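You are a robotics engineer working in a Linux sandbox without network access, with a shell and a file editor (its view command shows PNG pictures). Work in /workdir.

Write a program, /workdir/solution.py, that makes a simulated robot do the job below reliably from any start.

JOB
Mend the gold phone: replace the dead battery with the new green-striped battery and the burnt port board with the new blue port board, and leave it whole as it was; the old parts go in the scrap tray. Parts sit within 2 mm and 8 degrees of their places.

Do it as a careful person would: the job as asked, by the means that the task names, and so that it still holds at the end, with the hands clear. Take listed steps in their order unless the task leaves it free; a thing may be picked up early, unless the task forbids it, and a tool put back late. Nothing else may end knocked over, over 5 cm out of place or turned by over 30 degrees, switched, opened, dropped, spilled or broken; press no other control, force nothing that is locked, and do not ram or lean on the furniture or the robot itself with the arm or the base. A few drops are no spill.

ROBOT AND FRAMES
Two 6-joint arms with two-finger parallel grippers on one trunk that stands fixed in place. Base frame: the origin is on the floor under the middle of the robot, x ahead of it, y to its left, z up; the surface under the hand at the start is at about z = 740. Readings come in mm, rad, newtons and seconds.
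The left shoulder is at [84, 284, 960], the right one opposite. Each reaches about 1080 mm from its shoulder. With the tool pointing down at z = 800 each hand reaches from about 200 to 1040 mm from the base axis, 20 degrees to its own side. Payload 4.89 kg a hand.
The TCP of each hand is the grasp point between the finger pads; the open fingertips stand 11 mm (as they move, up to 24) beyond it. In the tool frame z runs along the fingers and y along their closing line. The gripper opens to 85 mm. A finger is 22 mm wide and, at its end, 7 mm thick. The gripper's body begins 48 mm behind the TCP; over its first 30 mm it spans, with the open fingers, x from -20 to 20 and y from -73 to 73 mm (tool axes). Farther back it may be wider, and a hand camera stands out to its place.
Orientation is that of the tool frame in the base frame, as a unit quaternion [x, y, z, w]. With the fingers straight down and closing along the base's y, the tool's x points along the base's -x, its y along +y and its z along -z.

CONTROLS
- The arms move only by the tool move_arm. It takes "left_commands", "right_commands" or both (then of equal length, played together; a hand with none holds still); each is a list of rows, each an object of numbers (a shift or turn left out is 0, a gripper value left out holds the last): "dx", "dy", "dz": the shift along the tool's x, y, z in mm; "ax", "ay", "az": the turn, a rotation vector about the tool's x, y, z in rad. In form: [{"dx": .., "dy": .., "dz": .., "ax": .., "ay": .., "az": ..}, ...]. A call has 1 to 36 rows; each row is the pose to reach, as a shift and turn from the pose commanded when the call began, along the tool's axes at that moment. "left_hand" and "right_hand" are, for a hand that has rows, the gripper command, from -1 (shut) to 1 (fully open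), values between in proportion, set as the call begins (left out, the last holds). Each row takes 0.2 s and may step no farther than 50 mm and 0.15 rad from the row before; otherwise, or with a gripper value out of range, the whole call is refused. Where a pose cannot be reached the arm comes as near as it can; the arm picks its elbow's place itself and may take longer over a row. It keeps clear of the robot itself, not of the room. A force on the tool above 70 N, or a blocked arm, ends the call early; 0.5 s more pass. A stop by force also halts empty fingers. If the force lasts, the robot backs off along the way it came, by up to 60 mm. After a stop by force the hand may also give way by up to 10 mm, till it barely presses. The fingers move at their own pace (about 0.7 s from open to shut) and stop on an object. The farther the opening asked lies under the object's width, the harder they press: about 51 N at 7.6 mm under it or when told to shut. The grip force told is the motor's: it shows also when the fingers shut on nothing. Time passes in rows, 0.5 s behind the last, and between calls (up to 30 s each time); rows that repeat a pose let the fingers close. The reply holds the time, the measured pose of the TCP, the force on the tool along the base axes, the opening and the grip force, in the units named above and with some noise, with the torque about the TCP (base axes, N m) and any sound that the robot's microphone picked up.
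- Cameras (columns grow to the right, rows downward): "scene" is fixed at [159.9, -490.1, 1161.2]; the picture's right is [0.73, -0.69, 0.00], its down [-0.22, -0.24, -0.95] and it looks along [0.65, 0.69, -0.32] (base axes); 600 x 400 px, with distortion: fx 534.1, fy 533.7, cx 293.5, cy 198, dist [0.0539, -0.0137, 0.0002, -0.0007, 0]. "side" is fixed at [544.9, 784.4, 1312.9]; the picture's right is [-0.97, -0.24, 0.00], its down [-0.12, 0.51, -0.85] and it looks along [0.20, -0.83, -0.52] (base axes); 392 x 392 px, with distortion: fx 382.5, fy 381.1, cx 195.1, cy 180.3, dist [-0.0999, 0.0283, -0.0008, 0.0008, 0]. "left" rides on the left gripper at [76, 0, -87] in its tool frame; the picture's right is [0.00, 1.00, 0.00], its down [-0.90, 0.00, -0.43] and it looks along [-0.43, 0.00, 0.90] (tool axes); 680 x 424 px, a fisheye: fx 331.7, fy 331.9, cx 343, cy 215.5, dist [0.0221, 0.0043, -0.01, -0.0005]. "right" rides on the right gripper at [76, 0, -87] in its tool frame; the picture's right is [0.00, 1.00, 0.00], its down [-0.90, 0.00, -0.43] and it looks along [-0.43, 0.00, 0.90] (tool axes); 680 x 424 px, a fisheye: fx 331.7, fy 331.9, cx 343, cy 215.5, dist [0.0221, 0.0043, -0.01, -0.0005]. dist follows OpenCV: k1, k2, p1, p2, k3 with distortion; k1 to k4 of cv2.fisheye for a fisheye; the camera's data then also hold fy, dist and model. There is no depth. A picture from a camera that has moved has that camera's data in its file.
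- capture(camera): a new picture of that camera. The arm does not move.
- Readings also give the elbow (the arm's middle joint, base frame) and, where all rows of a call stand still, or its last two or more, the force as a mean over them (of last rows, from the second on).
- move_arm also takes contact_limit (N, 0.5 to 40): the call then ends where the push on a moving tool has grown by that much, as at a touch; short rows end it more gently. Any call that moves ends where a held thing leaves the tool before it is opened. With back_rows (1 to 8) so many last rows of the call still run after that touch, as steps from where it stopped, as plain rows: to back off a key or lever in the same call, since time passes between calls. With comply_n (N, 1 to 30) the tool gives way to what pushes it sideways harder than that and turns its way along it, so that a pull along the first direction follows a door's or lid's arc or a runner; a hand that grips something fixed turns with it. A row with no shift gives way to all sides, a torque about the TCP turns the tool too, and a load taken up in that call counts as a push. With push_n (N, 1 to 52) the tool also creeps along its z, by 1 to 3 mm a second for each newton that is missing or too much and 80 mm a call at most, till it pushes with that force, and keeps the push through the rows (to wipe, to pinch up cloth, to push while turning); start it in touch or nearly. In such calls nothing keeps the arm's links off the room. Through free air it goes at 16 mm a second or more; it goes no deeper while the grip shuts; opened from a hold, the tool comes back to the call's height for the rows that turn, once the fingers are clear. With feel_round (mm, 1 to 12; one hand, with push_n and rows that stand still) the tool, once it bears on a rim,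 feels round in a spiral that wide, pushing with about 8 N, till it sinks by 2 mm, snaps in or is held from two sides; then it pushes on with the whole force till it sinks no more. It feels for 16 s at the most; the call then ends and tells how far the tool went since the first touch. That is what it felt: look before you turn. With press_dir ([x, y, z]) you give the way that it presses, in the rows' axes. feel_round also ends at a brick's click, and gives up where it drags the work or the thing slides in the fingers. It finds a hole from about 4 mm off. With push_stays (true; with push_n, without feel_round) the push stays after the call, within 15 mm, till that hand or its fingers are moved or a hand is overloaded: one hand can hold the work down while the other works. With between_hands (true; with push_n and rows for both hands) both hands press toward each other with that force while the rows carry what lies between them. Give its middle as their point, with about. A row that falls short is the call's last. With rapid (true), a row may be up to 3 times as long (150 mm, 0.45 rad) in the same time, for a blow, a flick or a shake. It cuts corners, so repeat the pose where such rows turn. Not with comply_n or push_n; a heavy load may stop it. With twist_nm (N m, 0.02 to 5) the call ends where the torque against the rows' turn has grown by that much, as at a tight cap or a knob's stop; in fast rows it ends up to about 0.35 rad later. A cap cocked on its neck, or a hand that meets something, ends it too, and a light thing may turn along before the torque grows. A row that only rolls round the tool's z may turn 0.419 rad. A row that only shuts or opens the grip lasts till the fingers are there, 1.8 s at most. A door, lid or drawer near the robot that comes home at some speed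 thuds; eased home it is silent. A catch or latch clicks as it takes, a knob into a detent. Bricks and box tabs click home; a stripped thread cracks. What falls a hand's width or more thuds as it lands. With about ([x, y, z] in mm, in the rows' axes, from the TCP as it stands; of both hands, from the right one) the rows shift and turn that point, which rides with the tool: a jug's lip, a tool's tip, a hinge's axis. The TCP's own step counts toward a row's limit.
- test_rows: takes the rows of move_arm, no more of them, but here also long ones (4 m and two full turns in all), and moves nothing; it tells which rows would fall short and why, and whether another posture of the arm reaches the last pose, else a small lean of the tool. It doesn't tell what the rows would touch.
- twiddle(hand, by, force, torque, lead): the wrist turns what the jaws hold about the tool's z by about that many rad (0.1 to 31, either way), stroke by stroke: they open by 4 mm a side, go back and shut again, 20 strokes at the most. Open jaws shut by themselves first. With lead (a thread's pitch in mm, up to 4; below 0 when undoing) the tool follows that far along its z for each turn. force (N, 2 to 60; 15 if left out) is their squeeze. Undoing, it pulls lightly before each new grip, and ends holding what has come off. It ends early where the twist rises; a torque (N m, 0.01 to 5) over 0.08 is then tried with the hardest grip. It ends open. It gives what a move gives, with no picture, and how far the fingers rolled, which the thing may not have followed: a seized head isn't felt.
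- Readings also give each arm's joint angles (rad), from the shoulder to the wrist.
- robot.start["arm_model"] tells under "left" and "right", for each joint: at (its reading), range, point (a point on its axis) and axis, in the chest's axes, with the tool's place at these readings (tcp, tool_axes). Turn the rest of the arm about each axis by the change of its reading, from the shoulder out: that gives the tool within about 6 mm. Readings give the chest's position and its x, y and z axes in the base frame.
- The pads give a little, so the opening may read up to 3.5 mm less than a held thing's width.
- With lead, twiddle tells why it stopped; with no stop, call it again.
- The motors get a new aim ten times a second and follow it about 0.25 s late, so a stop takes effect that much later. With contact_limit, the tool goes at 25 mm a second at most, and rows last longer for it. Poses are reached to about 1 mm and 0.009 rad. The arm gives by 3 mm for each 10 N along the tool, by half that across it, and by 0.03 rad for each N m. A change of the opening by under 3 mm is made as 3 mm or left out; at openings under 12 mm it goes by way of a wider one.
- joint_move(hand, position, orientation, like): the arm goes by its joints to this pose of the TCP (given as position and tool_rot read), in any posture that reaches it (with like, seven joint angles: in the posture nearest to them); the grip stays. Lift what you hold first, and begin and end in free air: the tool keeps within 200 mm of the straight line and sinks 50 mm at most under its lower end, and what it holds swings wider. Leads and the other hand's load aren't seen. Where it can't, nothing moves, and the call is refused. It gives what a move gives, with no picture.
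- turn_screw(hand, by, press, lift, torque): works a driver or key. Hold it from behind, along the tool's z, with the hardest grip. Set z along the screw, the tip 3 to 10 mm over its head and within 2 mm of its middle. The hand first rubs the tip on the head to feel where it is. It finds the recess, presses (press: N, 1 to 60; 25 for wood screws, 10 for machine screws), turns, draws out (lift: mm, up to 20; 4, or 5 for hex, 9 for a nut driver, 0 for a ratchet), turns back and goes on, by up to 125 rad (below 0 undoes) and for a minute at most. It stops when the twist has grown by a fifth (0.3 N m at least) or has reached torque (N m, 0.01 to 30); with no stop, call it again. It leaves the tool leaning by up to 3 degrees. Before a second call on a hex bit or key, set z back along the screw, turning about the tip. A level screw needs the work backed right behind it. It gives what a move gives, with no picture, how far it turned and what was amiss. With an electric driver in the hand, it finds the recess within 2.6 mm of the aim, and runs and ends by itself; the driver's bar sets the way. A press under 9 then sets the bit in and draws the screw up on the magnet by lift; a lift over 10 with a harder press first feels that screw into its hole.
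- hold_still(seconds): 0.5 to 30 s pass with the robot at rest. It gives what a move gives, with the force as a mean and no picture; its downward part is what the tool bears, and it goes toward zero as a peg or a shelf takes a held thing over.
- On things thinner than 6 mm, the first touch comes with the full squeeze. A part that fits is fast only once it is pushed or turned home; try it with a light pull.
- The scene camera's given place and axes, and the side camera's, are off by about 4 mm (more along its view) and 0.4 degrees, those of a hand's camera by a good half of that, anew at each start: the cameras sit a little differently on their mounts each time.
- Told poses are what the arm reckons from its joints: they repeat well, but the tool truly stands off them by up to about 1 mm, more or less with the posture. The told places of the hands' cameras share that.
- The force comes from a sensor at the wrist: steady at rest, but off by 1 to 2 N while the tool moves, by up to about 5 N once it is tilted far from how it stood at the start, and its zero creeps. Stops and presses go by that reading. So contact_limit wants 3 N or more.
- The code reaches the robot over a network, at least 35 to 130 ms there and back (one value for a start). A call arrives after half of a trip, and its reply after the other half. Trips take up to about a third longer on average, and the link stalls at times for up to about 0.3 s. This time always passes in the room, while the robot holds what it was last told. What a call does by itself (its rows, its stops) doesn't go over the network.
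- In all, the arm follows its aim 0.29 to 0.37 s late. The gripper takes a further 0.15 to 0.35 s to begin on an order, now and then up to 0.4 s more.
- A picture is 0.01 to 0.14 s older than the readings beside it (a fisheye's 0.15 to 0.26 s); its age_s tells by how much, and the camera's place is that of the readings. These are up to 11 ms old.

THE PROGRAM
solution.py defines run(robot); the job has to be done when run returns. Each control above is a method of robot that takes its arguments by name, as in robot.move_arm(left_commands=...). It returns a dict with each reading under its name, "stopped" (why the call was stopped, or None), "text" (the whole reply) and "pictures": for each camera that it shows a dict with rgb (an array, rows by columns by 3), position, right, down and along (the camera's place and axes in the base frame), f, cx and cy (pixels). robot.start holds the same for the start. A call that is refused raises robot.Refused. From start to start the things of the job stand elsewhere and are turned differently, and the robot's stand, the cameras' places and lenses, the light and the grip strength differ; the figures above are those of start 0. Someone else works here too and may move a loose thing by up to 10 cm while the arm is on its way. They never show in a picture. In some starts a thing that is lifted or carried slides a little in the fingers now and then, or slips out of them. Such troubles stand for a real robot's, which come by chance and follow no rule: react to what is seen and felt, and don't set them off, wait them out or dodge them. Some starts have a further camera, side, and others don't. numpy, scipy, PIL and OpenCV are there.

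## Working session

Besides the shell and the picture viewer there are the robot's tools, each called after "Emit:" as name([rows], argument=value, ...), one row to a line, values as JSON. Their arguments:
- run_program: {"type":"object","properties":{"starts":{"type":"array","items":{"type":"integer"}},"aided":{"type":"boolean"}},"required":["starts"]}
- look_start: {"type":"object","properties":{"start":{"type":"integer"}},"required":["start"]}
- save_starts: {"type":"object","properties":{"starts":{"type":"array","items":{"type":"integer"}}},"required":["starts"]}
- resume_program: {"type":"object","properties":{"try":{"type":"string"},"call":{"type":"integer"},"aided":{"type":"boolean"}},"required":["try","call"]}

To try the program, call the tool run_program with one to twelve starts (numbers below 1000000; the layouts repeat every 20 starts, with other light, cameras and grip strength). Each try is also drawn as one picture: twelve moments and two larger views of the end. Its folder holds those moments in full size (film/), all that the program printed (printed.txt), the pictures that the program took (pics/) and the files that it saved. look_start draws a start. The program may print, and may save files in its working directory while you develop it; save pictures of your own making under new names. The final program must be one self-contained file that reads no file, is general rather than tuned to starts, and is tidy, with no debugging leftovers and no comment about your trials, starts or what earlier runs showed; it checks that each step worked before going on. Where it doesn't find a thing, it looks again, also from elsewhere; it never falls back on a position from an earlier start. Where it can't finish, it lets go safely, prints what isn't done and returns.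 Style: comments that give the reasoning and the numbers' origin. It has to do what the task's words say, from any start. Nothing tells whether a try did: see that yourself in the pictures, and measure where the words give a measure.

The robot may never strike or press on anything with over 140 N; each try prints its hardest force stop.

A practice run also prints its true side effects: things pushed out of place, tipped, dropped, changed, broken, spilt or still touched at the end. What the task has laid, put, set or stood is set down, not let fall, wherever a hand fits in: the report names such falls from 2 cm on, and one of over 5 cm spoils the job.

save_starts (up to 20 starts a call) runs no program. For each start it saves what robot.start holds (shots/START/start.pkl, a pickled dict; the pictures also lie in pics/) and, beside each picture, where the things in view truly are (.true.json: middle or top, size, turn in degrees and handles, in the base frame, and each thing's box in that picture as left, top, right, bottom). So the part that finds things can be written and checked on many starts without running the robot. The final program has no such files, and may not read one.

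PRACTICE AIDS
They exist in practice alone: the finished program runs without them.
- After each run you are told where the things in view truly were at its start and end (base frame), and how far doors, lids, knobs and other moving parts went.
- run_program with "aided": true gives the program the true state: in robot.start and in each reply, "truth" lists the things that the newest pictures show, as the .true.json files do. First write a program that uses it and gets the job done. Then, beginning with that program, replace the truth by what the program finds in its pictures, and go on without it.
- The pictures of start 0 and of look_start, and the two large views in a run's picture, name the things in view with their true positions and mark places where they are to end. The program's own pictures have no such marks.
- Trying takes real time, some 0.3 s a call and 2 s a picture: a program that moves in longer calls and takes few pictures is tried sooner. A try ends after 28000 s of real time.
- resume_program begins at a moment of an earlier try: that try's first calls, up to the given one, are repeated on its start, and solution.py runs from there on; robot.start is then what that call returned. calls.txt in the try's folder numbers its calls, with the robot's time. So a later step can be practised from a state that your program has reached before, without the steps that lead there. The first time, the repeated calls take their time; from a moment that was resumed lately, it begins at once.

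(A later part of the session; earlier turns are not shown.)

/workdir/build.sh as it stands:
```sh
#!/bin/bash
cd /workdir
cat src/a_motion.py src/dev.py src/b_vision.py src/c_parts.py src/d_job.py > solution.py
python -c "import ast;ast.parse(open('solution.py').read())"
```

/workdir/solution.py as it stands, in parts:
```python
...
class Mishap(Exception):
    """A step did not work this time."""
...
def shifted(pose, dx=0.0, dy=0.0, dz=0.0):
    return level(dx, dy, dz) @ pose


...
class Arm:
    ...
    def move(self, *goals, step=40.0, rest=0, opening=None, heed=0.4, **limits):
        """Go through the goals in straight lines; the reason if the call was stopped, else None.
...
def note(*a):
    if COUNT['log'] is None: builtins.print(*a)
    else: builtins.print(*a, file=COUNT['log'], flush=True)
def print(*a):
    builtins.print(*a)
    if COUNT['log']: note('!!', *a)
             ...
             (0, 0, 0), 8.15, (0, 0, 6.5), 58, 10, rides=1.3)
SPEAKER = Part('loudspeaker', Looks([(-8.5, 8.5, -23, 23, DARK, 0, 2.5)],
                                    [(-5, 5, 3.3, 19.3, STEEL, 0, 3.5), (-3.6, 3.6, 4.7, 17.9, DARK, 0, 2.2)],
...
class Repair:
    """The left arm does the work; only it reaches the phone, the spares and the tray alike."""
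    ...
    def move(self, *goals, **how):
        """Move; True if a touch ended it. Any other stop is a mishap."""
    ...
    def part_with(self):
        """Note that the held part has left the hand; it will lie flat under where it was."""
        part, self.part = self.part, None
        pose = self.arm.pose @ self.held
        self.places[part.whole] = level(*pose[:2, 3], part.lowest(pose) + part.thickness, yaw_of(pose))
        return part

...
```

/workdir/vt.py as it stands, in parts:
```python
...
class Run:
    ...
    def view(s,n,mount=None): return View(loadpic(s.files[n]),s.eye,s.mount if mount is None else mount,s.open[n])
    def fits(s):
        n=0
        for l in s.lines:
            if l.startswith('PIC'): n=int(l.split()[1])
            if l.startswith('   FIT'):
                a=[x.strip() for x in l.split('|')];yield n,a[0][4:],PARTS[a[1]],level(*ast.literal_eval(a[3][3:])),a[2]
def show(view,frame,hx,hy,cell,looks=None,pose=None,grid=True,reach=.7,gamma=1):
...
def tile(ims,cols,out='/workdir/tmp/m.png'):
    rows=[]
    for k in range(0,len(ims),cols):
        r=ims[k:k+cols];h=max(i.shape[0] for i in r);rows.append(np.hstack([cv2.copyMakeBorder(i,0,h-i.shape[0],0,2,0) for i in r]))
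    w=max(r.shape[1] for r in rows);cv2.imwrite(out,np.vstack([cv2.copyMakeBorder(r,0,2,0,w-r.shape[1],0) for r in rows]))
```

Emit:
run_program(starts=[3,20,21,22,23,24,25,26,27,28])

```text
start 3: the program ran to its end; ended at 954 s after 564 calls; force stops 0; side effects: none; picture: runs/036_start3/film.png
truly, at the start (base frame, mm): green-striped battery middle [604.0, -14.0, 755.0], turned -71.0 degrees; blue port board middle [632.0, -103.0, 755.0], turned -71.0 degrees; phone mid frame middle [739.0, 147.0, 765.0], turned -90.0 degrees; gold back shell middle [739.0, 147.0, 767.0], turned -90.0 degrees; scrap top [821.0, -48.0, 744.0], turned -97.0 degrees; ribbed rest middle [759.0, 347.0, 745.0], turned -90.0 degrees; spares rest middle [617.0, -61.0, 746.0], turned -71.0 degrees; new display middle [572.0, -382.0, 753.0], turned -180.0 degrees; display rest middle [622.0, -382.0, 746.0], turned -90.0 degrees; rubber press pad middle [677.0, -382.0, 757.0], turned -90.0 degrees; yellow sim card middle [681.0, 575.0, 753.0], turned -90.0 degrees; coin motor middle [754.0, 567.0, 755.0], turned -90.0 degrees
truly, at the end (base frame, mm): green-striped battery middle [737.0, 147.0, 765.0], turned -90.0 degrees; blue port board middle [690.0, 147.0, 766.0], turned -90.0 degrees; phone mid frame middle [739.0, 147.0, 765.0], turned -90.0 degrees; gold back shell middle [739.0, 147.0, 767.0], turned -90.0 degrees; dead battery middle [818.0, -63.0, 746.0], turned -97.0 degrees; burnt port board middle [821.0, -2.0, 746.0], turned -8.0 degrees; scrap top [821.0, -48.0, 744.0], turned -97.0 degrees; scrap tray middle [821.0, -48.0, 752.0], turned -97.0 degrees; leaflet middle [1014.0, 156.0, 873.0], turned -87.0 degrees; spares rest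 middle [617.0, -61.0, 746.0], turned -71.0 degrees; new display middle [572.0, -382.0, 753.0], turned -180.0 degrees; red frame middle [637.0, -617.0, 756.0], turned -180.0 degrees; display rest middle [622.0, -382.0, 746.0], turned -90.0 degrees; rubber press pad middle [677.0, -382.0, 757.0], turned -90.0 degrees; ribbed rest middle [759.0, 347.0, 745.0], turned -90.0 degrees; drip tray middle [807.0, -427.0, 749.0], turned -90.0 degrees
the steel retainer slipped out of the fingers; trying again
The phone is mended.

start 20: the program ran to its end; ended at 918 s after 544 calls; force stops 0; side effects: none; picture: runs/036_start20/film.png
truly, at the start (base frame, mm): green-striped battery middle [670.0, 27.0, 755.0], turned -100.0 degrees; blue port board middle [650.0, -64.0, 755.0], turned -100.0 degrees; phone mid frame middle [739.0, 147.0, 765.0], turned -90.0 degrees; gold back shell middle [739.0, 147.0, 767.0], turned -90.0 degrees; scrap top [825.0, -62.0, 744.0], turned -112.0 degrees; ribbed rest middle [759.0, 347.0, 745.0], turned -90.0 degrees; rubber press pad middle [677.0, -382.0, 757.0], turned -90.0 degrees; new display middle [572.0, -382.0, 753.0], turned 180.0 degrees; display rest middle [622.0, -382.0, 746.0], turned -90.0 degrees; spares rest middle [658.0, -19.0, 746.0], turned -100.0 degrees; yellow sim card middle [681.0, 575.0, 753.0], turned -90.0 degrees; coin motor middle [754.0, 567.0, 755.0], turned -90.0 degrees; scrap tray middle [825.0, -62.0, 752.0], turned -112.0 degrees; drip tray middle [807.0, -427.0, 749.0], turned -90.0 degrees; ringer speaker middle [681.0, 647.0, 755.0], turned -90.0 degrees; white torch module middle [754.0, 619.0, 755.0], turned -90.0 degrees
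truly, at the end (base frame, mm): green-striped battery middle [737.0, 147.0, 765.0], turned -90.0 degrees; blue port board middle [690.0, 147.0, 766.0], turned -90.0 degrees; phone mid frame middle [739.0, 147.0, 765.0], turned -90.0 degrees; gold back shell middle [739.0, 147.0, 767.0], turned -90.0 degrees; dead battery middle [821.0, -74.0, 746.0], turned -112.0 degrees; burnt port board middle [839.0, -19.0, 746.0], turned -24.0 degrees; scrap top [825.0, -62.0, 744.0], turned -112.0 degrees; scrap tray middle [825.0, -62.0, 752.0], turned -112.0 degrees; spares rest middle [658.0, -19.0, 746.0], turned -100.0 degrees; leaflet middle [1032.0, 147.0, 873.0], turned -90.0 degrees; new display middle [572.0, -382.0, 753.0], turned 180.0 degrees; red frame middle [637.0, -617.0, 756.0], turned 180.0 degrees; display rest middle [622.0, -382.0, 746.0], turned -90.0 degrees; rubber press pad middle [677.0, -382.0, 757.0], turned -90.0 degrees; ribbed rest middle [759.0, 347.0, 745.0], turned -90.0 degrees; drip tray middle [807.0, -427.0, 749.0], turned -90.0 degrees
The phone is mended.

start 21: the program ran to its end; ended at 962 s after 548 calls; force stops 0; side effects: none; picture: runs/036_start21/film.png
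truly, at the start (base frame, mm): green-striped battery middle [585.0, 94.0, 755.0], turned -112.0 degrees; blue port board middle [546.0, 10.0, 755.0], turned -112.0 degrees; phone mid frame middle [739.0, 147.0, 765.0], turned -90.0 degrees; gold back shell middle [739.0, 147.0, 767.0], turned -90.0 degrees; scrap top [815.0, -26.0, 744.0], turned -92.0 degrees; ribbed rest middle [759.0, 347.0, 745.0], turned -90.0 degrees; yellow sim card middle [681.0, 575.0, 753.0], turned -90.0 degrees; new display middle [572.0, -382.0, 753.0], turned 180.0 degrees; spares rest middle [563.0, 51.0, 746.0], turned -112.0 degrees; display rest middle [622.0, -382.0, 746.0], turned -90.0 degrees; coin motor middle [754.0, 567.0, 755.0], turned -90.0 degrees; rubber press pad middle [677.0, -382.0, 757.0], turned -90.0 degrees; ringer speaker middle [681.0, 647.0, 755.0], turned -90.0 degrees; white torch module middle [754.0, 619.0, 755.0], turned -90.0 degrees
truly, at the end (base frame, mm): green-striped battery middle [737.0, 147.0, 765.0], turned -90.0 degrees; blue port board middle [690.0, 147.0, 766.0], turned -90.0 degrees; phone mid frame middle [739.0, 147.0, 765.0], turned -90.0 degrees; gold back shell middle [739.0, 147.0, 767.0], turned -90.0 degrees; dead battery middle [814.0, -39.0, 746.0], turned -92.0 degrees; burnt port board middle [811.0, 20.0, 746.0], turned -2.0 degrees; scrap top [815.0, -26.0, 744.0], turned -92.0 degrees; scrap tray middle [815.0, -26.0, 752.0], turned -92.0 degrees; leaflet middle [1014.0, 183.0, 873.0], turned -93.0 degrees; new display middle [572.0, -382.0, 753.0], turned 180.0 degrees; spares rest middle [563.0, 51.0, 746.0], turned -112.0 degrees; red frame middle [637.0, -617.0, 756.0], turned 180.0 degrees; display rest middle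 [622.0, -382.0, 746.0], turned -90.0 degrees; rubber press pad middle [677.0, -382.0, 757.0], turned -90.0 degrees; ribbed rest middle [759.0, 347.0, 745.0], turned -90.0 degrees; drip tray middle [807.0, -427.0, 749.0], turned -90.0 degrees
The phone is mended.

start 22: the program ran to its end; ended at 1054 s after 621 calls; force stops 0; side effects: none; picture: runs/036_start22/film.png
truly, at the start (base frame, mm): green-striped battery middle [637.0, -14.0, 755.0], turned -106.0 degrees; blue port board middle [607.0, -102.0, 755.0], turned -106.0 degrees; phone mid frame middle [739.0, 147.0, 765.0], turned -90.0 degrees; gold back shell middle [739.0, 147.0, 767.0], turned -90.0 degrees; scrap top [819.0, -62.0, 744.0], turned -101.0 degrees; spares rest middle [619.0, -58.0, 746.0], turned -106.0 degrees; ribbed rest middle [759.0, 347.0, 745.0], turned -90.0 degrees; new display middle [572.0, -382.0, 753.0], turned -180.0 degrees; yellow sim card middle [681.0, 575.0, 753.0], turned -90.0 degrees; display rest middle [622.0, -382.0, 746.0], turned -90.0 degrees; rubber press pad middle [677.0, -382.0, 757.0], turned -90.0 degrees; ringer speaker middle [681.0, 647.0, 755.0], turned -90.0 degrees; white torch module middle [754.0, 619.0, 755.0], turned -90.0 degrees; scrap tray middle [819.0, -62.0, 752.0], turned -101.0 degrees
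truly, at the end (base frame, mm): green-striped battery middle [737.0, 147.0, 765.0], turned -90.0 degrees; blue port board middle [690.0, 147.0, 766.0], turned -90.0 degrees; phone mid frame middle [739.0, 147.0, 765.0], turned -90.0 degrees; gold back shell middle [739.0, 147.0, 767.0], turned -90.0 degrees; dead battery middle [816.0, -74.0, 746.0], turned -102.0 degrees; burnt port board middle [824.0, -15.0, 746.0], turned -13.0 degrees; scrap top [819.0, -62.0, 744.0], turned -101.0 degrees; scrap tray middle [819.0, -62.0, 752.0], turned -101.0 degrees; leaflet middle [1022.0, 95.0, 873.0], turned -92.0 degrees; spares rest middle [619.0, -58.0, 746.0], turned -106.0 degrees; new display middle [572.0, -382.0, 753.0], turned -180.0 degrees; red frame middle [637.0, -617.0, 756.0], turned -180.0 degrees; display rest middle [622.0, -382.0, 746.0], turned -90.0 degrees; rubber press pad middle [677.0, -382.0, 757.0], turned -90.0 degrees; ribbed rest middle [759.0, 347.0, 745.0], turned -90.0 degrees; drip tray middle [807.0, -427.0, 749.0], turned -90.0 degrees
the fingers missed the buzzer motor; trying again
the ribbon bridge has slid in the fingers; trying again
the ribbon bridge is not where it was a moment ago; trying again
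The phone is mended.

start 23: the program ran to its end; ended at 974 s after 540 calls; force stops 0; side effects: none; picture: runs/036_start23/film.png
truly, at the start (base frame, mm): green-striped battery middle [604.0, -14.0, 755.0], turned -71.0 degrees; blue port board middle [632.0, -103.0, 755.0], turned -71.0 degrees; phone mid frame middle [739.0, 147.0, 765.0], turned -90.0 degrees; gold back shell middle [739.0, 147.0, 767.0], turned -90.0 degrees; scrap top [821.0, -48.0, 744.0], turned -97.0 degrees; spares rest middle [617.0, -61.0, 746.0], turned -71.0 degrees; new display middle [572.0, -382.0, 753.0], turned 180.0 degrees; rubber press pad middle [677.0, -382.0, 757.0], turned -90.0 degrees; display rest middle [622.0, -382.0, 746.0], turned -90.0 degrees; ribbed rest middle [759.0, 347.0, 745.0], turned -90.0 degrees; yellow sim card middle [681.0, 575.0, 753.0], turned -90.0 degrees; scrap tray middle [821.0, -48.0, 752.0], turned -97.0 degrees; coin motor middle [754.0, 567.0, 755.0], turned -90.0 degrees; ringer speaker middle [681.0, 647.0, 755.0], turned -90.0 degrees
truly, at the end (base frame, mm): green-striped battery middle [737.0, 147.0, 765.0], turned -90.0 degrees; blue port board middle [690.0, 147.0, 766.0], turned -90.0 degrees; phone mid frame middle [739.0, 147.0, 765.0], turned -90.0 degrees; gold back shell middle [739.0, 147.0, 767.0], turned -90.0 degrees; dead battery middle [818.0, -62.0, 746.0], turned -97.0 degrees; burnt port board middle [821.0, -2.0, 746.0], turned -8.0 degrees; scrap top [821.0, -48.0, 744.0], turned -97.0 degrees; scrap tray middle [821.0, -48.0, 752.0], turned -97.0 degrees; leaflet middle [1014.0, 155.0, 873.0], turned -87.0 degrees; spares rest middle [617.0, -61.0, 746.0], turned -71.0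 degrees; new display middle [572.0, -382.0, 753.0], turned 180.0 degrees; red frame middle [637.0, -617.0, 756.0], turned 180.0 degrees; display rest middle [622.0, -382.0, 746.0], turned -90.0 degrees; rubber press pad middle [677.0, -382.0, 757.0], turned -90.0 degrees; ribbed rest middle [759.0, 347.0, 745.0], turned -90.0 degrees; drip tray middle [807.0, -427.0, 749.0], turned -90.0 degrees
The phone is mended.

start 24: the program ran to its end; ended at 928 s after 542 calls; force stops 0; side effects: none; picture: runs/036_start24/film.png
truly, at the start (base frame, mm): green-striped battery middle [636.0, 24.0, 755.0], turned -68.0 degrees; blue port board middle [667.0, -64.0, 755.0], turned -68.0 degrees; phone mid frame middle [739.0, 147.0, 765.0], turned -90.0 degrees; gold back shell middle [739.0, 147.0, 767.0], turned -90.0 degrees; scrap top [815.0, 6.0, 744.0], turned -86.0 degrees; yellow sim card middle [681.0, 575.0, 753.0], turned -90.0 degrees; coin motor middle [754.0, 567.0, 755.0], turned -90.0 degrees; ribbed rest middle [759.0, 347.0, 745.0], turned -90.0 degrees; new display middle [572.0, -382.0, 753.0], turned 180.0 degrees; spares rest middle [650.0, -22.0, 746.0], turned -68.0 degrees; rubber press pad middle [677.0, -382.0, 757.0], turned -90.0 degrees; ringer speaker middle [681.0, 647.0, 755.0], turned -90.0 degrees; display rest middle [622.0, -382.0, 746.0], turned -90.0 degrees; white torch module middle [754.0, 619.0, 755.0], turned -90.0 degrees; steel board shield middle [831.0, 575.0, 755.0], turned -90.0 degrees; module rest middle [759.0, 647.0, 746.0], turned -90.0 degrees
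truly, at the end (base frame, mm): green-striped battery middle [737.0, 147.0, 765.0], turned -90.0 degrees; blue port board middle [690.0, 147.0, 766.0], turned -90.0 degrees; phone mid frame middle [739.0, 147.0, 765.0], turned -90.0 degrees; gold back shell middle [739.0, 147.0, 767.0], turned -90.0 degrees; dead battery middle [815.0, -7.0, 746.0], turned -86.0 degrees; burnt port board middle [806.0, 52.0, 746.0], turned 4.0 degrees; scrap top [815.0, 6.0, 744.0], turned -86.0 degrees; scrap tray middle [815.0, 6.0, 752.0], turned -86.0 degrees; leaflet middle [1013.0, 208.0, 873.0], turned -92.0 degrees; spares rest middle [650.0, -22.0, 746.0], turned -68.0 degrees; new display middle [572.0, -382.0, 753.0], turned 180.0 degrees; red frame middle [637.0, -617.0, 756.0], turned 180.0 degrees; display rest middle [622.0, -382.0, 746.0], turned -90.0 degrees; ribbed rest middle [759.0, 347.0, 745.0], turned -90.0 degrees; rubber press pad middle [677.0, -382.0, 757.0], turned -90.0 degrees; drip tray middle [807.0, -427.0, 749.0], turned -90.0 degrees
The phone is mended.

start 25: the program ran to its end; ended at 944 s after 577 calls; force stops 0; side effects: none; picture: runs/036_start25/film.png
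truly, at the start (base frame, mm): green-striped battery middle [648.0, 76.0, 755.0], turned -94.0 degrees; blue port board middle [637.0, -17.0, 755.0], turned -94.0 degrees; phone mid frame middle [739.0, 247.0, 765.0], turned -90.0 degrees; gold back shell middle [739.0, 247.0, 767.0], turned -90.0 degrees; scrap top [782.0, 19.0, 744.0], turned -92.0 degrees; new display middle [572.0, -282.0, 753.0], turned 180.0 degrees; spares rest middle [640.0, 28.0, 746.0], turned -94.0 degrees; display rest middle [622.0, -282.0, 746.0], turned -90.0 degrees; rubber press pad middle [677.0, -282.0, 757.0], turned -90.0 degrees; ribbed rest middle [759.0, 447.0, 745.0], turned -90.0 degrees; scrap tray middle [782.0, 19.0, 752.0], turned -92.0 degrees; yellow sim card middle [681.0, 675.0, 753.0], turned -90.0 degrees; coin motor middle [754.0, 667.0, 755.0], turned -90.0 degrees; steel board shield middle [831.0, 675.0, 755.0], turned -90.0 degrees; white torch module middle [754.0, 719.0, 755.0], turned -90.0 degrees; drip tray middle [807.0, -327.0, 749.0], turned -90.0 degrees
truly, at the end (base frame, mm): green-striped battery middle [737.0, 247.0, 765.0], turned -90.0 degrees; blue port board middle [690.0, 247.0, 766.0], turned -90.0 degrees; phone mid frame middle [739.0, 247.0, 765.0], turned -90.0 degrees; gold back shell middle [739.0, 247.0, 767.0], turned -90.0 degrees; dead battery middle [781.0, 4.0, 746.0], turned -91.0 degrees; burnt port board middle [778.0, 64.0, 746.0], turned -1.0 degrees; scrap top [782.0, 19.0, 744.0], turned -92.0 degrees; scrap tray middle [782.0, 19.0, 752.0], turned -92.0 degrees; spares rest middle [640.0, 28.0, 746.0], turned -94.0 degrees; red frame middle [637.0, -517.0, 756.0], turned 180.0 degrees; leaflet middle [1029.0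, 249.0, 873.0], turned -91.0 degrees; new display middle [572.0, -282.0, 753.0], turned 180.0 degrees; display rest middle [622.0, -282.0, 746.0], turned -90.0 degrees; rubber press pad middle [677.0, -282.0, 757.0], turned -90.0 degrees; ribbed rest middle [759.0, 447.0, 745.0], turned -90.0 degrees
the steel retainer is not where it was a moment ago; trying again
The phone is mended.

start 26: the program ran to its end; ended at 948 s after 537 calls; force stops 0; side effects: none; picture: runs/036_start26/film.png
truly, at the start (base frame, mm): green-striped battery middle [680.0, -18.0, 755.0], turned -92.0 degrees; blue port board middle [673.0, -111.0, 755.0], turned -92.0 degrees; phone mid frame middle [739.0, 147.0, 765.0], turned -90.0 degrees; gold back shell middle [739.0, 147.0, 767.0], turned -90.0 degrees; scrap top [867.0, -56.0, 744.0], turned -92.0 degrees; spares rest middle [674.0, -66.0, 746.0], turned -92.0 degrees; new display middle [572.0, -382.0, 753.0], turned 180.0 degrees; ribbed rest middle [759.0, 347.0, 745.0], turned -90.0 degrees; display rest middle [622.0, -382.0, 746.0], turned -90.0 degrees; rubber press pad middle [677.0, -382.0, 757.0], turned -90.0 degrees; yellow sim card middle [681.0, 575.0, 753.0], turned -90.0 degrees; coin motor middle [754.0, 567.0, 755.0], turned -90.0 degrees
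truly, at the end (base frame, mm): green-striped battery middle [737.0, 147.0, 765.0], turned -90.0 degrees; blue port board middle [690.0, 147.0, 766.0], turned -90.0 degrees; phone mid frame middle [739.0, 147.0, 765.0], turned -90.0 degrees; gold back shell middle [739.0, 147.0, 767.0], turned -90.0 degrees; dead battery middle [867.0, -70.0, 746.0], turned -91.0 degrees; burnt port board middle [864.0, -13.0, 746.0], turned -3.0 degrees; scrap top [867.0, -56.0, 744.0], turned -92.0 degrees; scrap tray middle [867.0, -56.0, 752.0], turned -92.0 degrees; spares rest middle [674.0, -66.0, 746.0], turned -92.0 degrees; new display middle [572.0, -382.0, 753.0], turned 180.0 degrees; red frame middle [637.0, -617.0, 756.0], turned 180.0 degrees; display rest middle [622.0, -382.0, 746.0], turned -90.0 degrees; leaflet middle [1028.0, 250.0, 873.0], turned -90.0 degrees; rubber press pad middle [677.0, -382.0, 757.0], turned -90.0 degrees; ribbed rest middle [759.0, 347.0, 745.0], turned -90.0 degrees; drip tray middle [807.0, -427.0, 749.0], turned -90.0 degrees
The phone is mended.

start 27: the program ran to its end; ended at 908 s after 539 calls; force stops 0; side effects: none; picture: runs/036_start27/film.png
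truly, at the start (base frame, mm): green-striped battery middle [664.0, 11.0, 755.0], turned -112.0 degrees; blue port board middle [625.0, -74.0, 755.0], turned -112.0 degrees; phone mid frame middle [739.0, 147.0, 765.0], turned -90.0 degrees; gold back shell middle [739.0, 147.0, 767.0], turned -90.0 degrees; scrap top [822.0, -73.0, 744.0], turned -105.0 degrees; spares rest middle [642.0, -32.0, 746.0], turned -112.0 degrees; ribbed rest middle [759.0, 347.0, 745.0], turned -90.0 degrees; new display middle [572.0, -382.0, 753.0], turned 180.0 degrees; display rest middle [622.0, -382.0, 746.0], turned -90.0 degrees; rubber press pad middle [677.0, -382.0, 757.0], turned -90.0 degrees; yellow sim card middle [681.0, 575.0, 753.0], turned -90.0 degrees; scrap tray middle [822.0, -73.0, 752.0], turned -105.0 degrees
truly, at the end (base frame, mm): green-striped battery middle [737.0, 147.0, 765.0], turned -90.0 degrees; blue port board middle [690.0, 147.0, 766.0], turned -90.0 degrees; phone mid frame middle [739.0, 147.0, 765.0], turned -90.0 degrees; gold back shell middle [739.0, 147.0, 767.0], turned -90.0 degrees; dead battery middle [832.0, -59.0, 746.0], turned -106.0 degrees; burnt port board middle [831.0, -28.0, 749.0], turned -16.0 degrees; scrap top [822.0, -73.0, 744.0], turned -105.0 degrees; scrap tray middle [822.0, -73.0, 752.0], turned -105.0 degrees; spares rest middle [642.0, -32.0, 746.0], turned -112.0 degrees; leaflet middle [1011.0, 155.0, 873.0], turned -91.0 degrees; new display middle [572.0, -382.0, 753.0], turned 180.0 degrees; red frame middle [637.0, -617.0, 756.0], turned 180.0 degrees; display rest middle [622.0, -382.0, 746.0], turned -90.0 degrees; rubber press pad middle [677.0, -382.0, 757.0], turned -90.0 degrees; ribbed rest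 middle [759.0, 347.0, 745.0], turned -90.0 degrees; drip tray middle [807.0, -427.0, 749.0], turned -90.0 degrees
The phone is mended.

start 28: the program ran to its end; ended at 1195 s after 687 calls; force stops 0; side effects: none; picture: runs/036_start28/film.png
truly, at the start (base frame, mm): green-striped battery middle [583.0, 49.0, 755.0], turned -99.0 degrees; blue port board middle [565.0, -42.0, 755.0], turned -99.0 degrees; phone mid frame middle [739.0, 147.0, 765.0], turned -90.0 degrees; gold back shell middle [739.0, 147.0, 767.0], turned -90.0 degrees; scrap top [769.0, -37.0, 744.0], turned -107.0 degrees; yellow sim card middle [681.0, 575.0, 753.0], turned -90.0 degrees; spares rest middle [572.0, 2.0, 746.0], turned -99.0 degrees; ribbed rest middle [759.0, 347.0, 745.0], turned -90.0 degrees; ringer speaker middle [681.0, 647.0, 755.0], turned -90.0 degrees; white torch module middle [754.0, 619.0, 755.0], turned -90.0 degrees; new display middle [572.0, -382.0, 753.0], turned 180.0 degrees; steel board shield middle [831.0, 575.0, 755.0], turned -90.0 degrees; module rest middle [759.0, 647.0, 746.0], turned -90.0 degrees; scrap tray middle [769.0, -37.0, 752.0], turned -107.0 degrees; square camera middle [754.0, 672.0, 755.0], turned -90.0 degrees; green menu pad middle [681.0, 722.0, 755.0], turned -90.0 degrees
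truly, at the end (base frame, mm): green-striped battery middle [737.0, 147.0, 765.0], turned -90.0 degrees; blue port board middle [690.0, 147.0, 766.0], turned -90.0 degrees; phone mid frame middle [739.0, 147.0, 765.0], turned -90.0 degrees; gold back shell middle [739.0, 147.0, 767.0], turned -90.0 degrees; dead battery middle [764.0, -50.0, 746.0], turned -107.0 degrees; burnt port board middle [777.0, 9.0, 746.0], turned -17.0 degrees; scrap top [769.0, -37.0, 744.0], turned -107.0 degrees; scrap tray middle [769.0, -37.0, 752.0], turned -107.0 degrees; leaflet middle [1021.0, 130.0, 873.0], turned -86.0 degrees; spares rest middle [572.0, 2.0, 746.0], turned -99.0 degrees; new display middle [572.0, -382.0, 753.0], turned 180.0 degrees; red frame middle [637.0, -617.0, 756.0], turned 180.0 degrees; display rest middle [622.0, -382.0, 746.0], turned -90.0 degrees; rubber press pad middle [677.0, -382.0, 757.0], turned -90.0 degrees; ribbed rest middle [759.0, 347.0, 745.0], turned -90.0 degrees; drip tray middle [807.0, -427.0, 749.0], turned -90.0 degrees
the ribbon bridge slipped out of the fingers; trying again
the buzzer motor slipped out of the fingers; trying again
the ribbon bridge was not lying face up; trying again
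The phone is mended.
```

```bash
cd /workdir && cp solution.py tmp/solution_036.py; cat > ver.py <<'E'
from vt import *
ims=[]
names=sorted((os.path.basename(d) for d in glob.glob(f'runs/{sys.argv[1]}_start*')),key=lambda s:int(s.split('start')[1]))
for name in names:
    r=Run(name);last={}
    for n,tag,p,pose,a in r.fits():
        if tag.strip()=='placed': last[p.name]=n
    col=[]
    for k in ('steel retainer','loudspeaker'):
        if k in last: col.append(show(r.view(last[k]),shifted(r.phone,dz=-3),68,34,.42,grid=False))
    if col:
        im=np.vstack(col);cv2.putText(im,name[9:],(4,14),0,.5,(0,255,255),2);ims.append(im)
    pr=[l.split() for l in r.lines if l.startswith('   proud')]
    fin={}
    for l in r.lines:
        m=re.match(r'   proud (.*?) (-?\d+\.\d+) (.*)',l)
        if m: fin[m[1].split()[-1]]=(m[2]+('s' if 'snap' in m[3] else ''))
    print(name,fin)
tile(ims,12)
E
python ver.py 036
```

```text
036_start3 {'board': '-0.1', 'motor': '0.0', 'battery': '0.0', 'bridge': '0.1s', 'retainer': '0.2s', 'guard': '0.3s', 'loudspeaker': '0.2s', 'shell': '0.2s'}
036_start20 {'board': '0.1', 'motor': '0.3', 'battery': '0.3', 'bridge': '-0.1s', 'retainer': '-0.2s', 'guard': '-0.1s', 'loudspeaker': '0.0s', 'shell': '-0.1s'}
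036_start21 {'board': '0.1', 'motor': '0.0', 'battery': '0.1', 'bridge': '-0.1s', 'retainer': '0.1s', 'guard': '-0.1s', 'loudspeaker': '-0.2s', 'shell': '0.0s'}
036_start22 {'board': '0.0', 'motor': '0.1', 'battery': '0.1', 'bridge': '0.2s', 'retainer': '-0.1s', 'guard': '-0.1s', 'loudspeaker': '0.0s', 'shell': '0.0s'}
036_start23 {'board': '-0.1', 'motor': '0.1', 'battery': '0.1', 'bridge': '-0.1s', 'retainer': '-0.1s', 'guard': '0.1s', 'loudspeaker': '0.1s', 'shell': '0.0s'}
036_start24 {'board': '-0.1', 'motor': '0.1', 'battery': '0.1', 'bridge': '0.0s', 'retainer': '0.1s', 'guard': '0.0s', 'loudspeaker': '0.1s', 'shell': '0.0s'}
036_start25 {'board': '0.0', 'motor': '-0.2', 'battery': '0.1', 'bridge': '-0.2s', 'retainer': '0.1s', 'guard': '0.1s', 'loudspeaker': '0.0s', 'shell': '0.0s'}
036_start26 {'board': '-0.2', 'motor': '-0.1', 'battery': '0.0', 'bridge': '0.0s', 'retainer': '-0.1s', 'guard': '-0.1s', 'loudspeaker': '0.1s', 'shell': '0.2s'}
036_start27 {'board': '0.1', 'motor': '-0.1', 'battery': '0.1', 'bridge': '0.0s', 'retainer': '0.0s', 'guard': '-0.2s', 'loudspeaker': '0.1s', 'shell': '-0.1s'}
036_start28 {'board': '-0.1', 'motor': '0.0', 'battery': '0.1', 'bridge': '-0.1s', 'retainer': '0.1s', 'guard': '0.2s', 'loudspeaker': '0.1s', 'shell': '0.0s'}
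```

View /workdir/tmp/m.png

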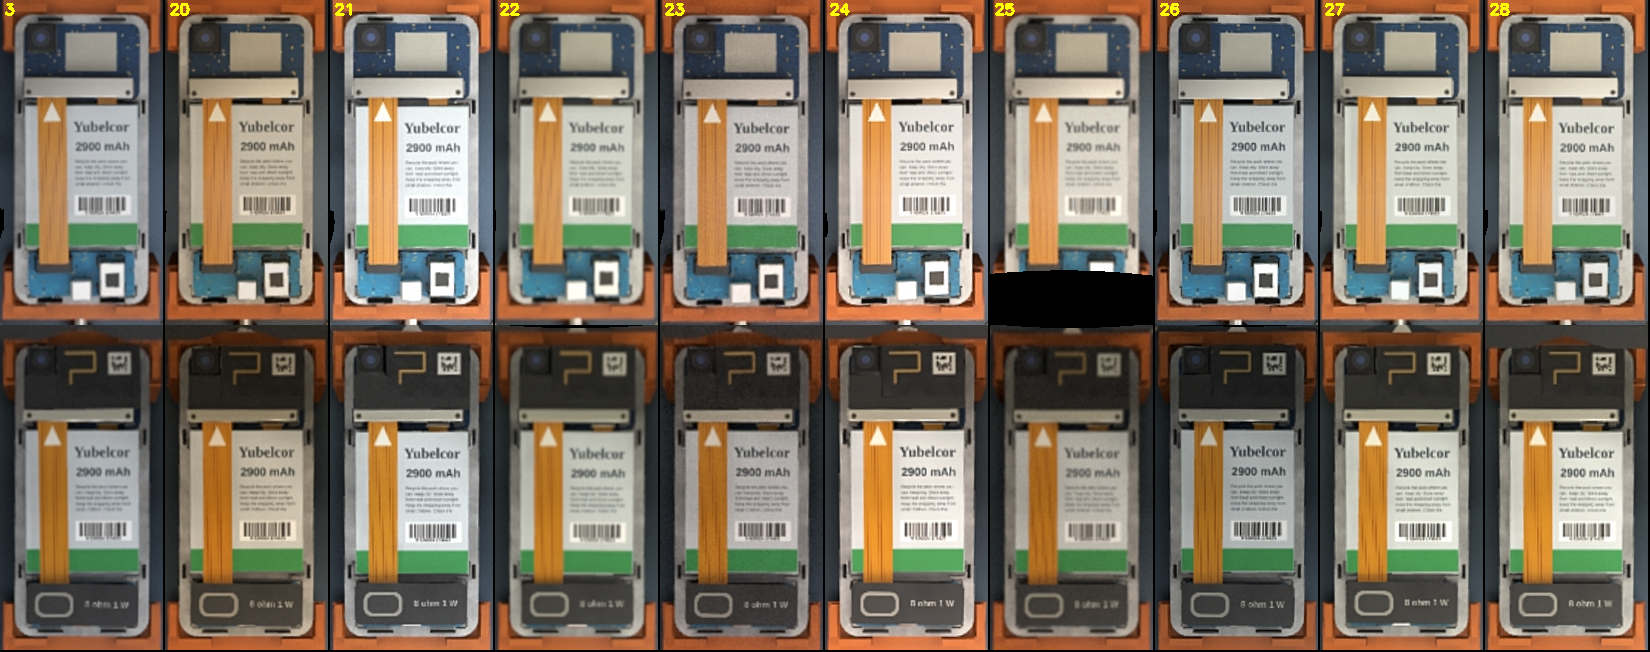

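```bash
cd /workdir && for s in 22 28; do echo "#### $s"; grep -v -E "^   cand|^PIC" runs/036_start$s/log.txt | grep -B9 -A14 '!! the' | cut -c1-170; done | head -230
```

```text
#### 22
find scrap tray
find dead battery
   in tray [ -4.1 -14.1 -19.7]
===== take_off buzzer motor
find buzzer motor
   lower [ 0.31 -0.29 -0.4 ] [ 0.    0.   -0.05] [0.2 0.6 0.8]
felt buzzer motor [689.81 135.54 768.6 ] over table seat -0.4 over bench 27.7
   lower [-0.11  0.31  0.44] [ 0.    0.   -0.05] [0.  0.5 0.4]
   width 0.0
!! the fingers missed the buzzer motor; trying again
find buzzer motor
   lower [-0.54  0.56 -3.75] [-0.32 -0.16 -0.35] [-0.1  0.5  0.9]
find buzzer motor
felt buzzer motor [690.52 135.92 768.8 ] over table seat -0.2 over bench 27.9
   FIT hover | buzzer motor | [-0.04 -0.16  0.  ] -0.04 1.0 | at [690.52, 135.92, 768.8, 0.05]
   lower [ 0.44 -0.3   0.34] [-0.08 -0.08  0.07] [-0.5  0.5  0.6]
   width 14.1
   FIT gripped | buzzer motor | [ 0.   -0.12  0.  ] -0.0 1.0 | at [690.64, 135.75, 768.8, 0.02]
   held [ 0.54 -0.    0.41]
   pulled [] [-0.1  0.5  0.2] [ 0.1 -0.   7. ]
   lower [-0.74 -0.14 -0.37] [-0.57  0.08 -0.05] [-0.8  0.3  0.3]
===== throw_out burnt port board
find scrap tray
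find burnt port board
--
find ribbon bridge
felt ribbon bridge [516.44 322.66 744.6 ] over table seat -24.6 over bench 3.7
   FIT hover | ribbon bridge | [ 0.24 -0.05  0.  ] 0.19 0.96 | at [516.44, 322.66, 744.6, 0.5]
   lower [-0.3   0.51 -0.18] [0.03 0.3  0.17] [-1.4 -0.1  0.1]
   width 80.7
   FIT gripped | ribbon bridge | [ 0.  -0.4  0. ] -0.0 0.95 | at [516.56, 322.61, 744.6, 0.8]
   held [-0.39  0.    0.08]
   pulled [] [-1.1 -0.4  0.2] [0.3 0.6 8.8]
   FIT carried | ribbon bridge | [-0.    0.88  0.  ] -0.0 0.63 | at [732.28, 161.32, 780.44, 0.37]
!! the ribbon bridge has slid in the fingers; trying again
   lower [0.02 0.65 1.44] [-0.13  0.04  0.12] [-0.7 -0.3  0.6]
find ribbon bridge
find ribbon bridge
felt ribbon bridge [516.58 379.36 744.6 ] over table seat -24.6 over bench 3.7
   FIT hover | ribbon bridge | [0. 0. 0.] -0.0 0.0 | at [516.58, 379.36, 744.6, 0.3]
!! the ribbon bridge is not where it was a moment ago; trying again
find ribbon bridge
find ribbon bridge
   lower [ 0.09 -0.02 -0.13] [-0.01  0.16 -0.18] [-0.3  0.5 -0.1]
find ribbon bridge
felt ribbon bridge [520.31 447.07 744.4 ] over table seat -24.8 over bench 3.5
   FIT hover | ribbon bridge | [ 0.04 -0.26  0.  ] -0.02 0.9 | at [520.31, 447.07, 744.4, 7.33]
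   lower [-0.22  0.14 -0.08] [ 0.33 -0.28 -0.07] [-0.9 -0.4  0.8]
   width 80.7
   FIT gripped | ribbon bridge | [0.   0.11 0.  ] -0.0 0.93 | at [520.35, 446.82, 744.4, 7.23]
   held [-0.48 -0.    0.35]
   pulled [] [-0.5 -0.2 -0.4] [-0.  -0.1  9.1]
   lower [ 0.31 -0.47  0.16] [0.11 0.1  0.29] [-0.6 -0.4  0.6]
find ribbon bridge
felt ribbon bridge [517.12 321.45 744.6 ] over table seat -24.6 over bench 3.7
#### 28
find ribbon bridge
   lower [-0.06  0.35  0.1 ] [ 0.08 -0.08 -0.02] [ 0.7 -1.   1. ]
felt ribbon bridge [732.61 157.97 768.5 ] over table seat 0.1 over bench 28.4
   lower [-0.26  0.31  0.22] [-0.05 -0.   -0.02] [ 0.1 -1.5  0. ]
   width 80.8
   FIT gripped | ribbon bridge | [ 0.   -0.23  0.  ] -0.0 0.85 | at [732.77, 157.97, 768.5, -0.04]
   held [-0.54 -0.    0.53]
   pulled ['heard: pop'] [ 0.4 -1.2 -0.9] [-0.3 -0.2  9.5]
    mv 286.7 [544.8 418.3 791.4] -> [543.7, 419.2, 791.5] F [ 0.4 -1.3 -0.6] w 42.0 {} stopped in row 13 (left hand): the held thing left the tool; the commanded pose is 
!! the ribbon bridge slipped out of the fingers; trying again
find ribbon bridge
   SIDE 1 [562.3 395.8 743.4] 38
   lower [-0.35  0.61  0.64] [-0.1   0.05  0.14] [ 0.3 -1.   0.3]
find ribbon bridge
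   SIDE 1 [562.2 395.7 743.3] 38
felt ribbon bridge [562.18 395.67 744.  ] over table seat -27.4 over bench 3.9
   FIT hover | ribbon bridge | [ 0.01 -0.12  0.  ] 0.31 0.68 | at [562.18, 395.67, 744.0, 37.81]
   lower [ 0.33 -0.42 -0.64] [0.05 0.1  0.19] [ 0.2 -1.2 -0.4]
   width 80.8
   FIT gripped | ribbon bridge | [ 0. -0.  0.] 0.0 1.0 | at [562.47, 395.76, 744.0, 37.99]
   held [ 0.33 -0.    0.26]
   pulled [] [ 0.4 -1.1 -0.5] [-0.4 -0.4  8.6]
   lower [0.09 0.25 0.2 ] [0.32 0.16 0.14] [ 0.4 -1.1  0.2]
===== throw_out dead battery
--
find buzzer motor
   lower [ 0.23 -0.04  0.1 ] [-0.24  0.24  0.39] [ 0.4 -1.1  1.2]
felt buzzer motor [690.12 133.16 768.3 ] over table seat 0.1 over bench 28.2
   lower [ 0.13 -0.14  0.24] [ 0.16 -0.16 -0.18] [ 1.  -1.6  0.6]
   width 14.0
   FIT gripped | buzzer motor | [-0.    0.13  0.  ] -0.0 0.93 | at [690.02, 133.16, 768.3, -0.08]
   held [0.55 0.   0.14]
   pulled [] [ 0.2 -1.4 -0.6] [-0.4  0.1  6.7]
    mv 435.0 [487.9  99.8 801. ] -> [487.8, 100.5, 801.4] F [ 0.5 -1.4 -0.4] w 4.0 {} stopped in row 12 (left hand): the held thing left the tool; the commanded pose is n
!! the buzzer motor slipped out of the fingers; trying again
find buzzer motor
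   lower [ 0.35 -0.2   0.62] [-0.08  0.08  0.03] [ 0.7 -1.2  0.9]
find buzzer motor
felt buzzer motor [486.25 102.85 744.2 ] over table seat -24.0 over bench 4.1
   FIT hover | buzzer motor | [-0.04  0.3   0.  ] -0.16 1.0 | at [486.25, 102.85, 744.2, -1.16]
   lower [-0.38  0.18 -0.56] [-0.08 -0.24  0.02] [ 0.6 -1.1  0. ]
   width 14.0
   FIT gripped | buzzer motor | [ 0.   -0.14  0.  ] -0.0 1.0 | at [485.99, 103.15, 744.2, -1.32]
   held [-0.24  0.   -0.62]
   pulled [] [ 0.2 -1.2 -0.4] [ 0.2 -0.2  9.6]
   lower [ 0.14 -0.01  0.56] [-0.4  -0.24 -0.42] [ 0.4 -1.3  0.3]
===== throw_out burnt port board
find scrap tray
find burnt port board
--
find ribbon bridge
   SIDE 1 [505.9 320.4 743.2] 0
felt ribbon bridge [505.88 320.4  743.8 ] over table seat -27.6 over bench 3.7
   FIT hover | ribbon bridge | [-0.16 -0.39  0.  ] 0.17 0.89 | at [505.88, 320.4, 743.8, 0.15]
   lower [ 0.31  0.22 -0.84] [ 0.08 -0.08 -0.16] [ 0.7 -1.   0. ]
   width 80.8
   FIT gripped | ribbon bridge | [0.   0.08 0.  ] -0.0 0.74 | at [506.02, 320.0, 743.8, 0.37]
   held [-0.04  0.    0.29]
   pulled [] [ 0.5 -1.2 -0.5] [-0.1  0.   9.1]
!! the ribbon bridge was not lying face up; trying again
   lower [-0.38 -0.23  0.37] [-0.08  0.08 -0.18] [ 1.  -0.9  0.9]
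find ribbon bridge
   SIDE 1 [544.4 413.  743.5] 0
find ribbon bridge
   SIDE 1 [544.6 412.8 743.3] 0
felt ribbon bridge [544.65 412.81 743.8 ] over table seat -27.6 over bench 3.7
   FIT hover | ribbon bridge | [-0.33 -0.28  0.  ] 0.14 0.94 | at [544.65, 412.81, 743.8, -0.28]
   lower [-0.25  0.39 -0.44] [-0.16  0.   -0.18] [ 0.5 -1.6  0. ]
   width 80.8
   FIT gripped | ribbon bridge | [ 0.    0.09 -0.  ] -0.0 0.82 | at [544.1, 412.54, 743.8, -0.31]
   held [-0.26  0.    0.37]
   pulled [] [ 1.  -1.2 -0.6] [-0.1  0.2  8.9]
   lower [-0.06  0.37  0.19] [-0.24 -0.08 -0.18] [ 0.7 -1.   0.9]
find ribbon bridge
```

View /workdir/runs/036_start27/film.png

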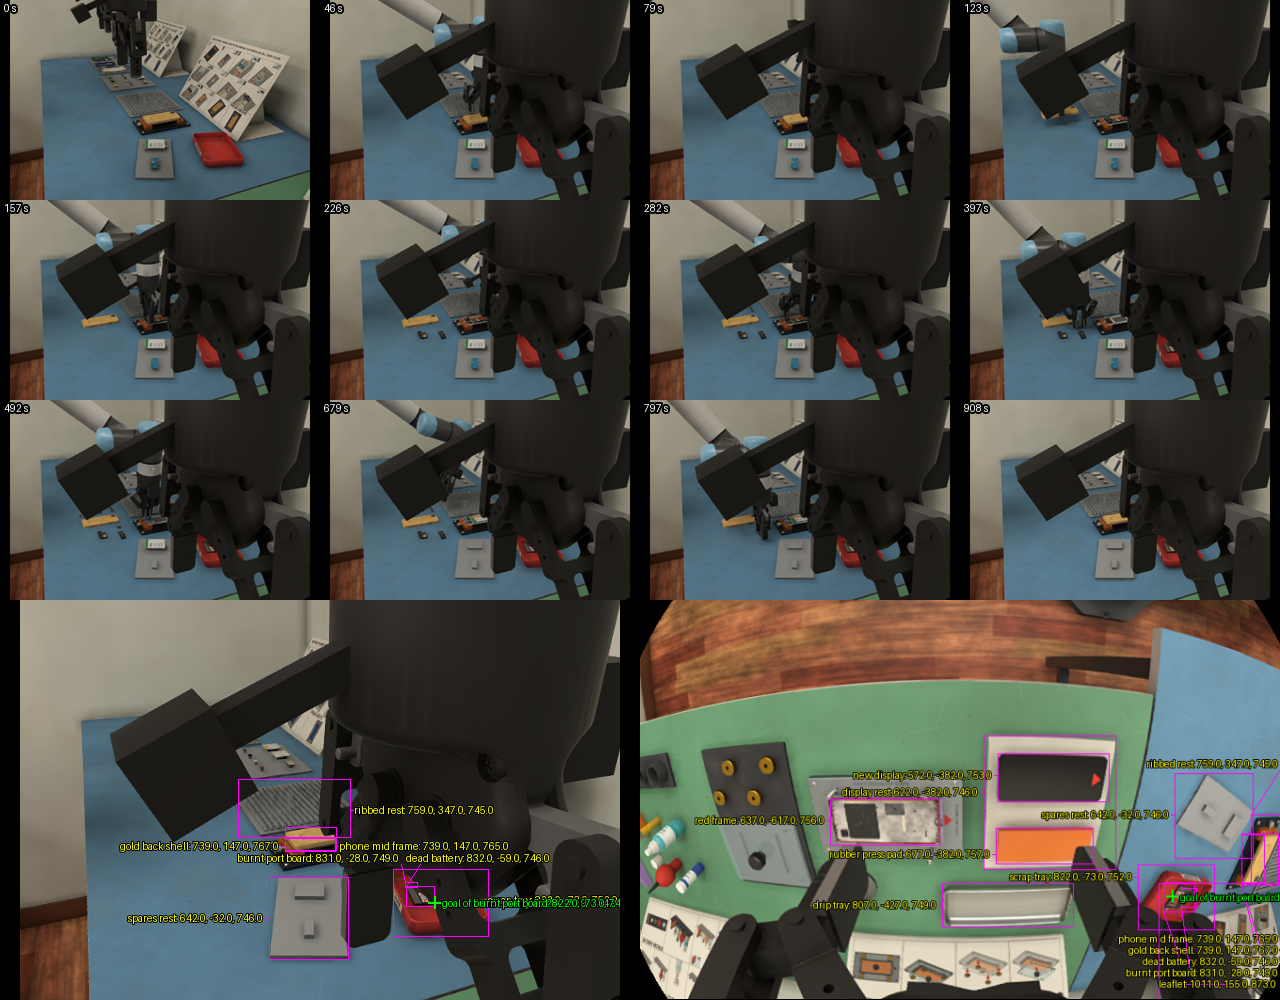

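```bash
cd /workdir && cat > src/chaos.py <<'E'


# ---- practice only: drop the held part at a random point of a carry
import zlib
_move = Repair.move
_persist = Repair.persist
CH = dict(rng=None, left=0)
def _chaos_move(self, *goals, **how):
    if CH['rng'] is None:
        CH['rng'] = np.random.default_rng(zlib.crc32(self.robot.start['pictures']['scene']['rgb'].tobytes()) + SEED)
    rng = CH['rng']
    if self.part and how.get('step') == 48 and len(goals) > 6 and CH['left'] > 0 and rng.random() < P_DROP:
        CH['left'] -= 1
        k = int(rng.integers(1, len(goals) - 3))
        _move(self, *goals[:k], step=48)
        name = self.part.name
        self.arm.move(*goals[k:k + 3], step=48, opening=min(85, self.part.width + 6))
        note('DROP', name, k, len(goals), np.round(self.arm.pose[:3, 3], 1))
        raise Mishap(f'(test) the {self.part_with().name} dropped')
    return _move(self, *goals, **how)
def _chaos_persist(self, step, part):
    CH['left'] = 1
    try:
        return _persist(self, step, part)
    except Trouble:
        note('TRUTH', part.name, [(t) for t in self.robot.capture(camera='left').get('truth', []) if part.name.split()[-1] in str(t)][:3])
        raise
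Repair.move, Repair.persist = _chaos_move, _chaos_persist
P_DROP, SEED = 0.6, 0
E
./build.sh; cat src/chaos.py >> solution.py
```

```text
(no output)
```

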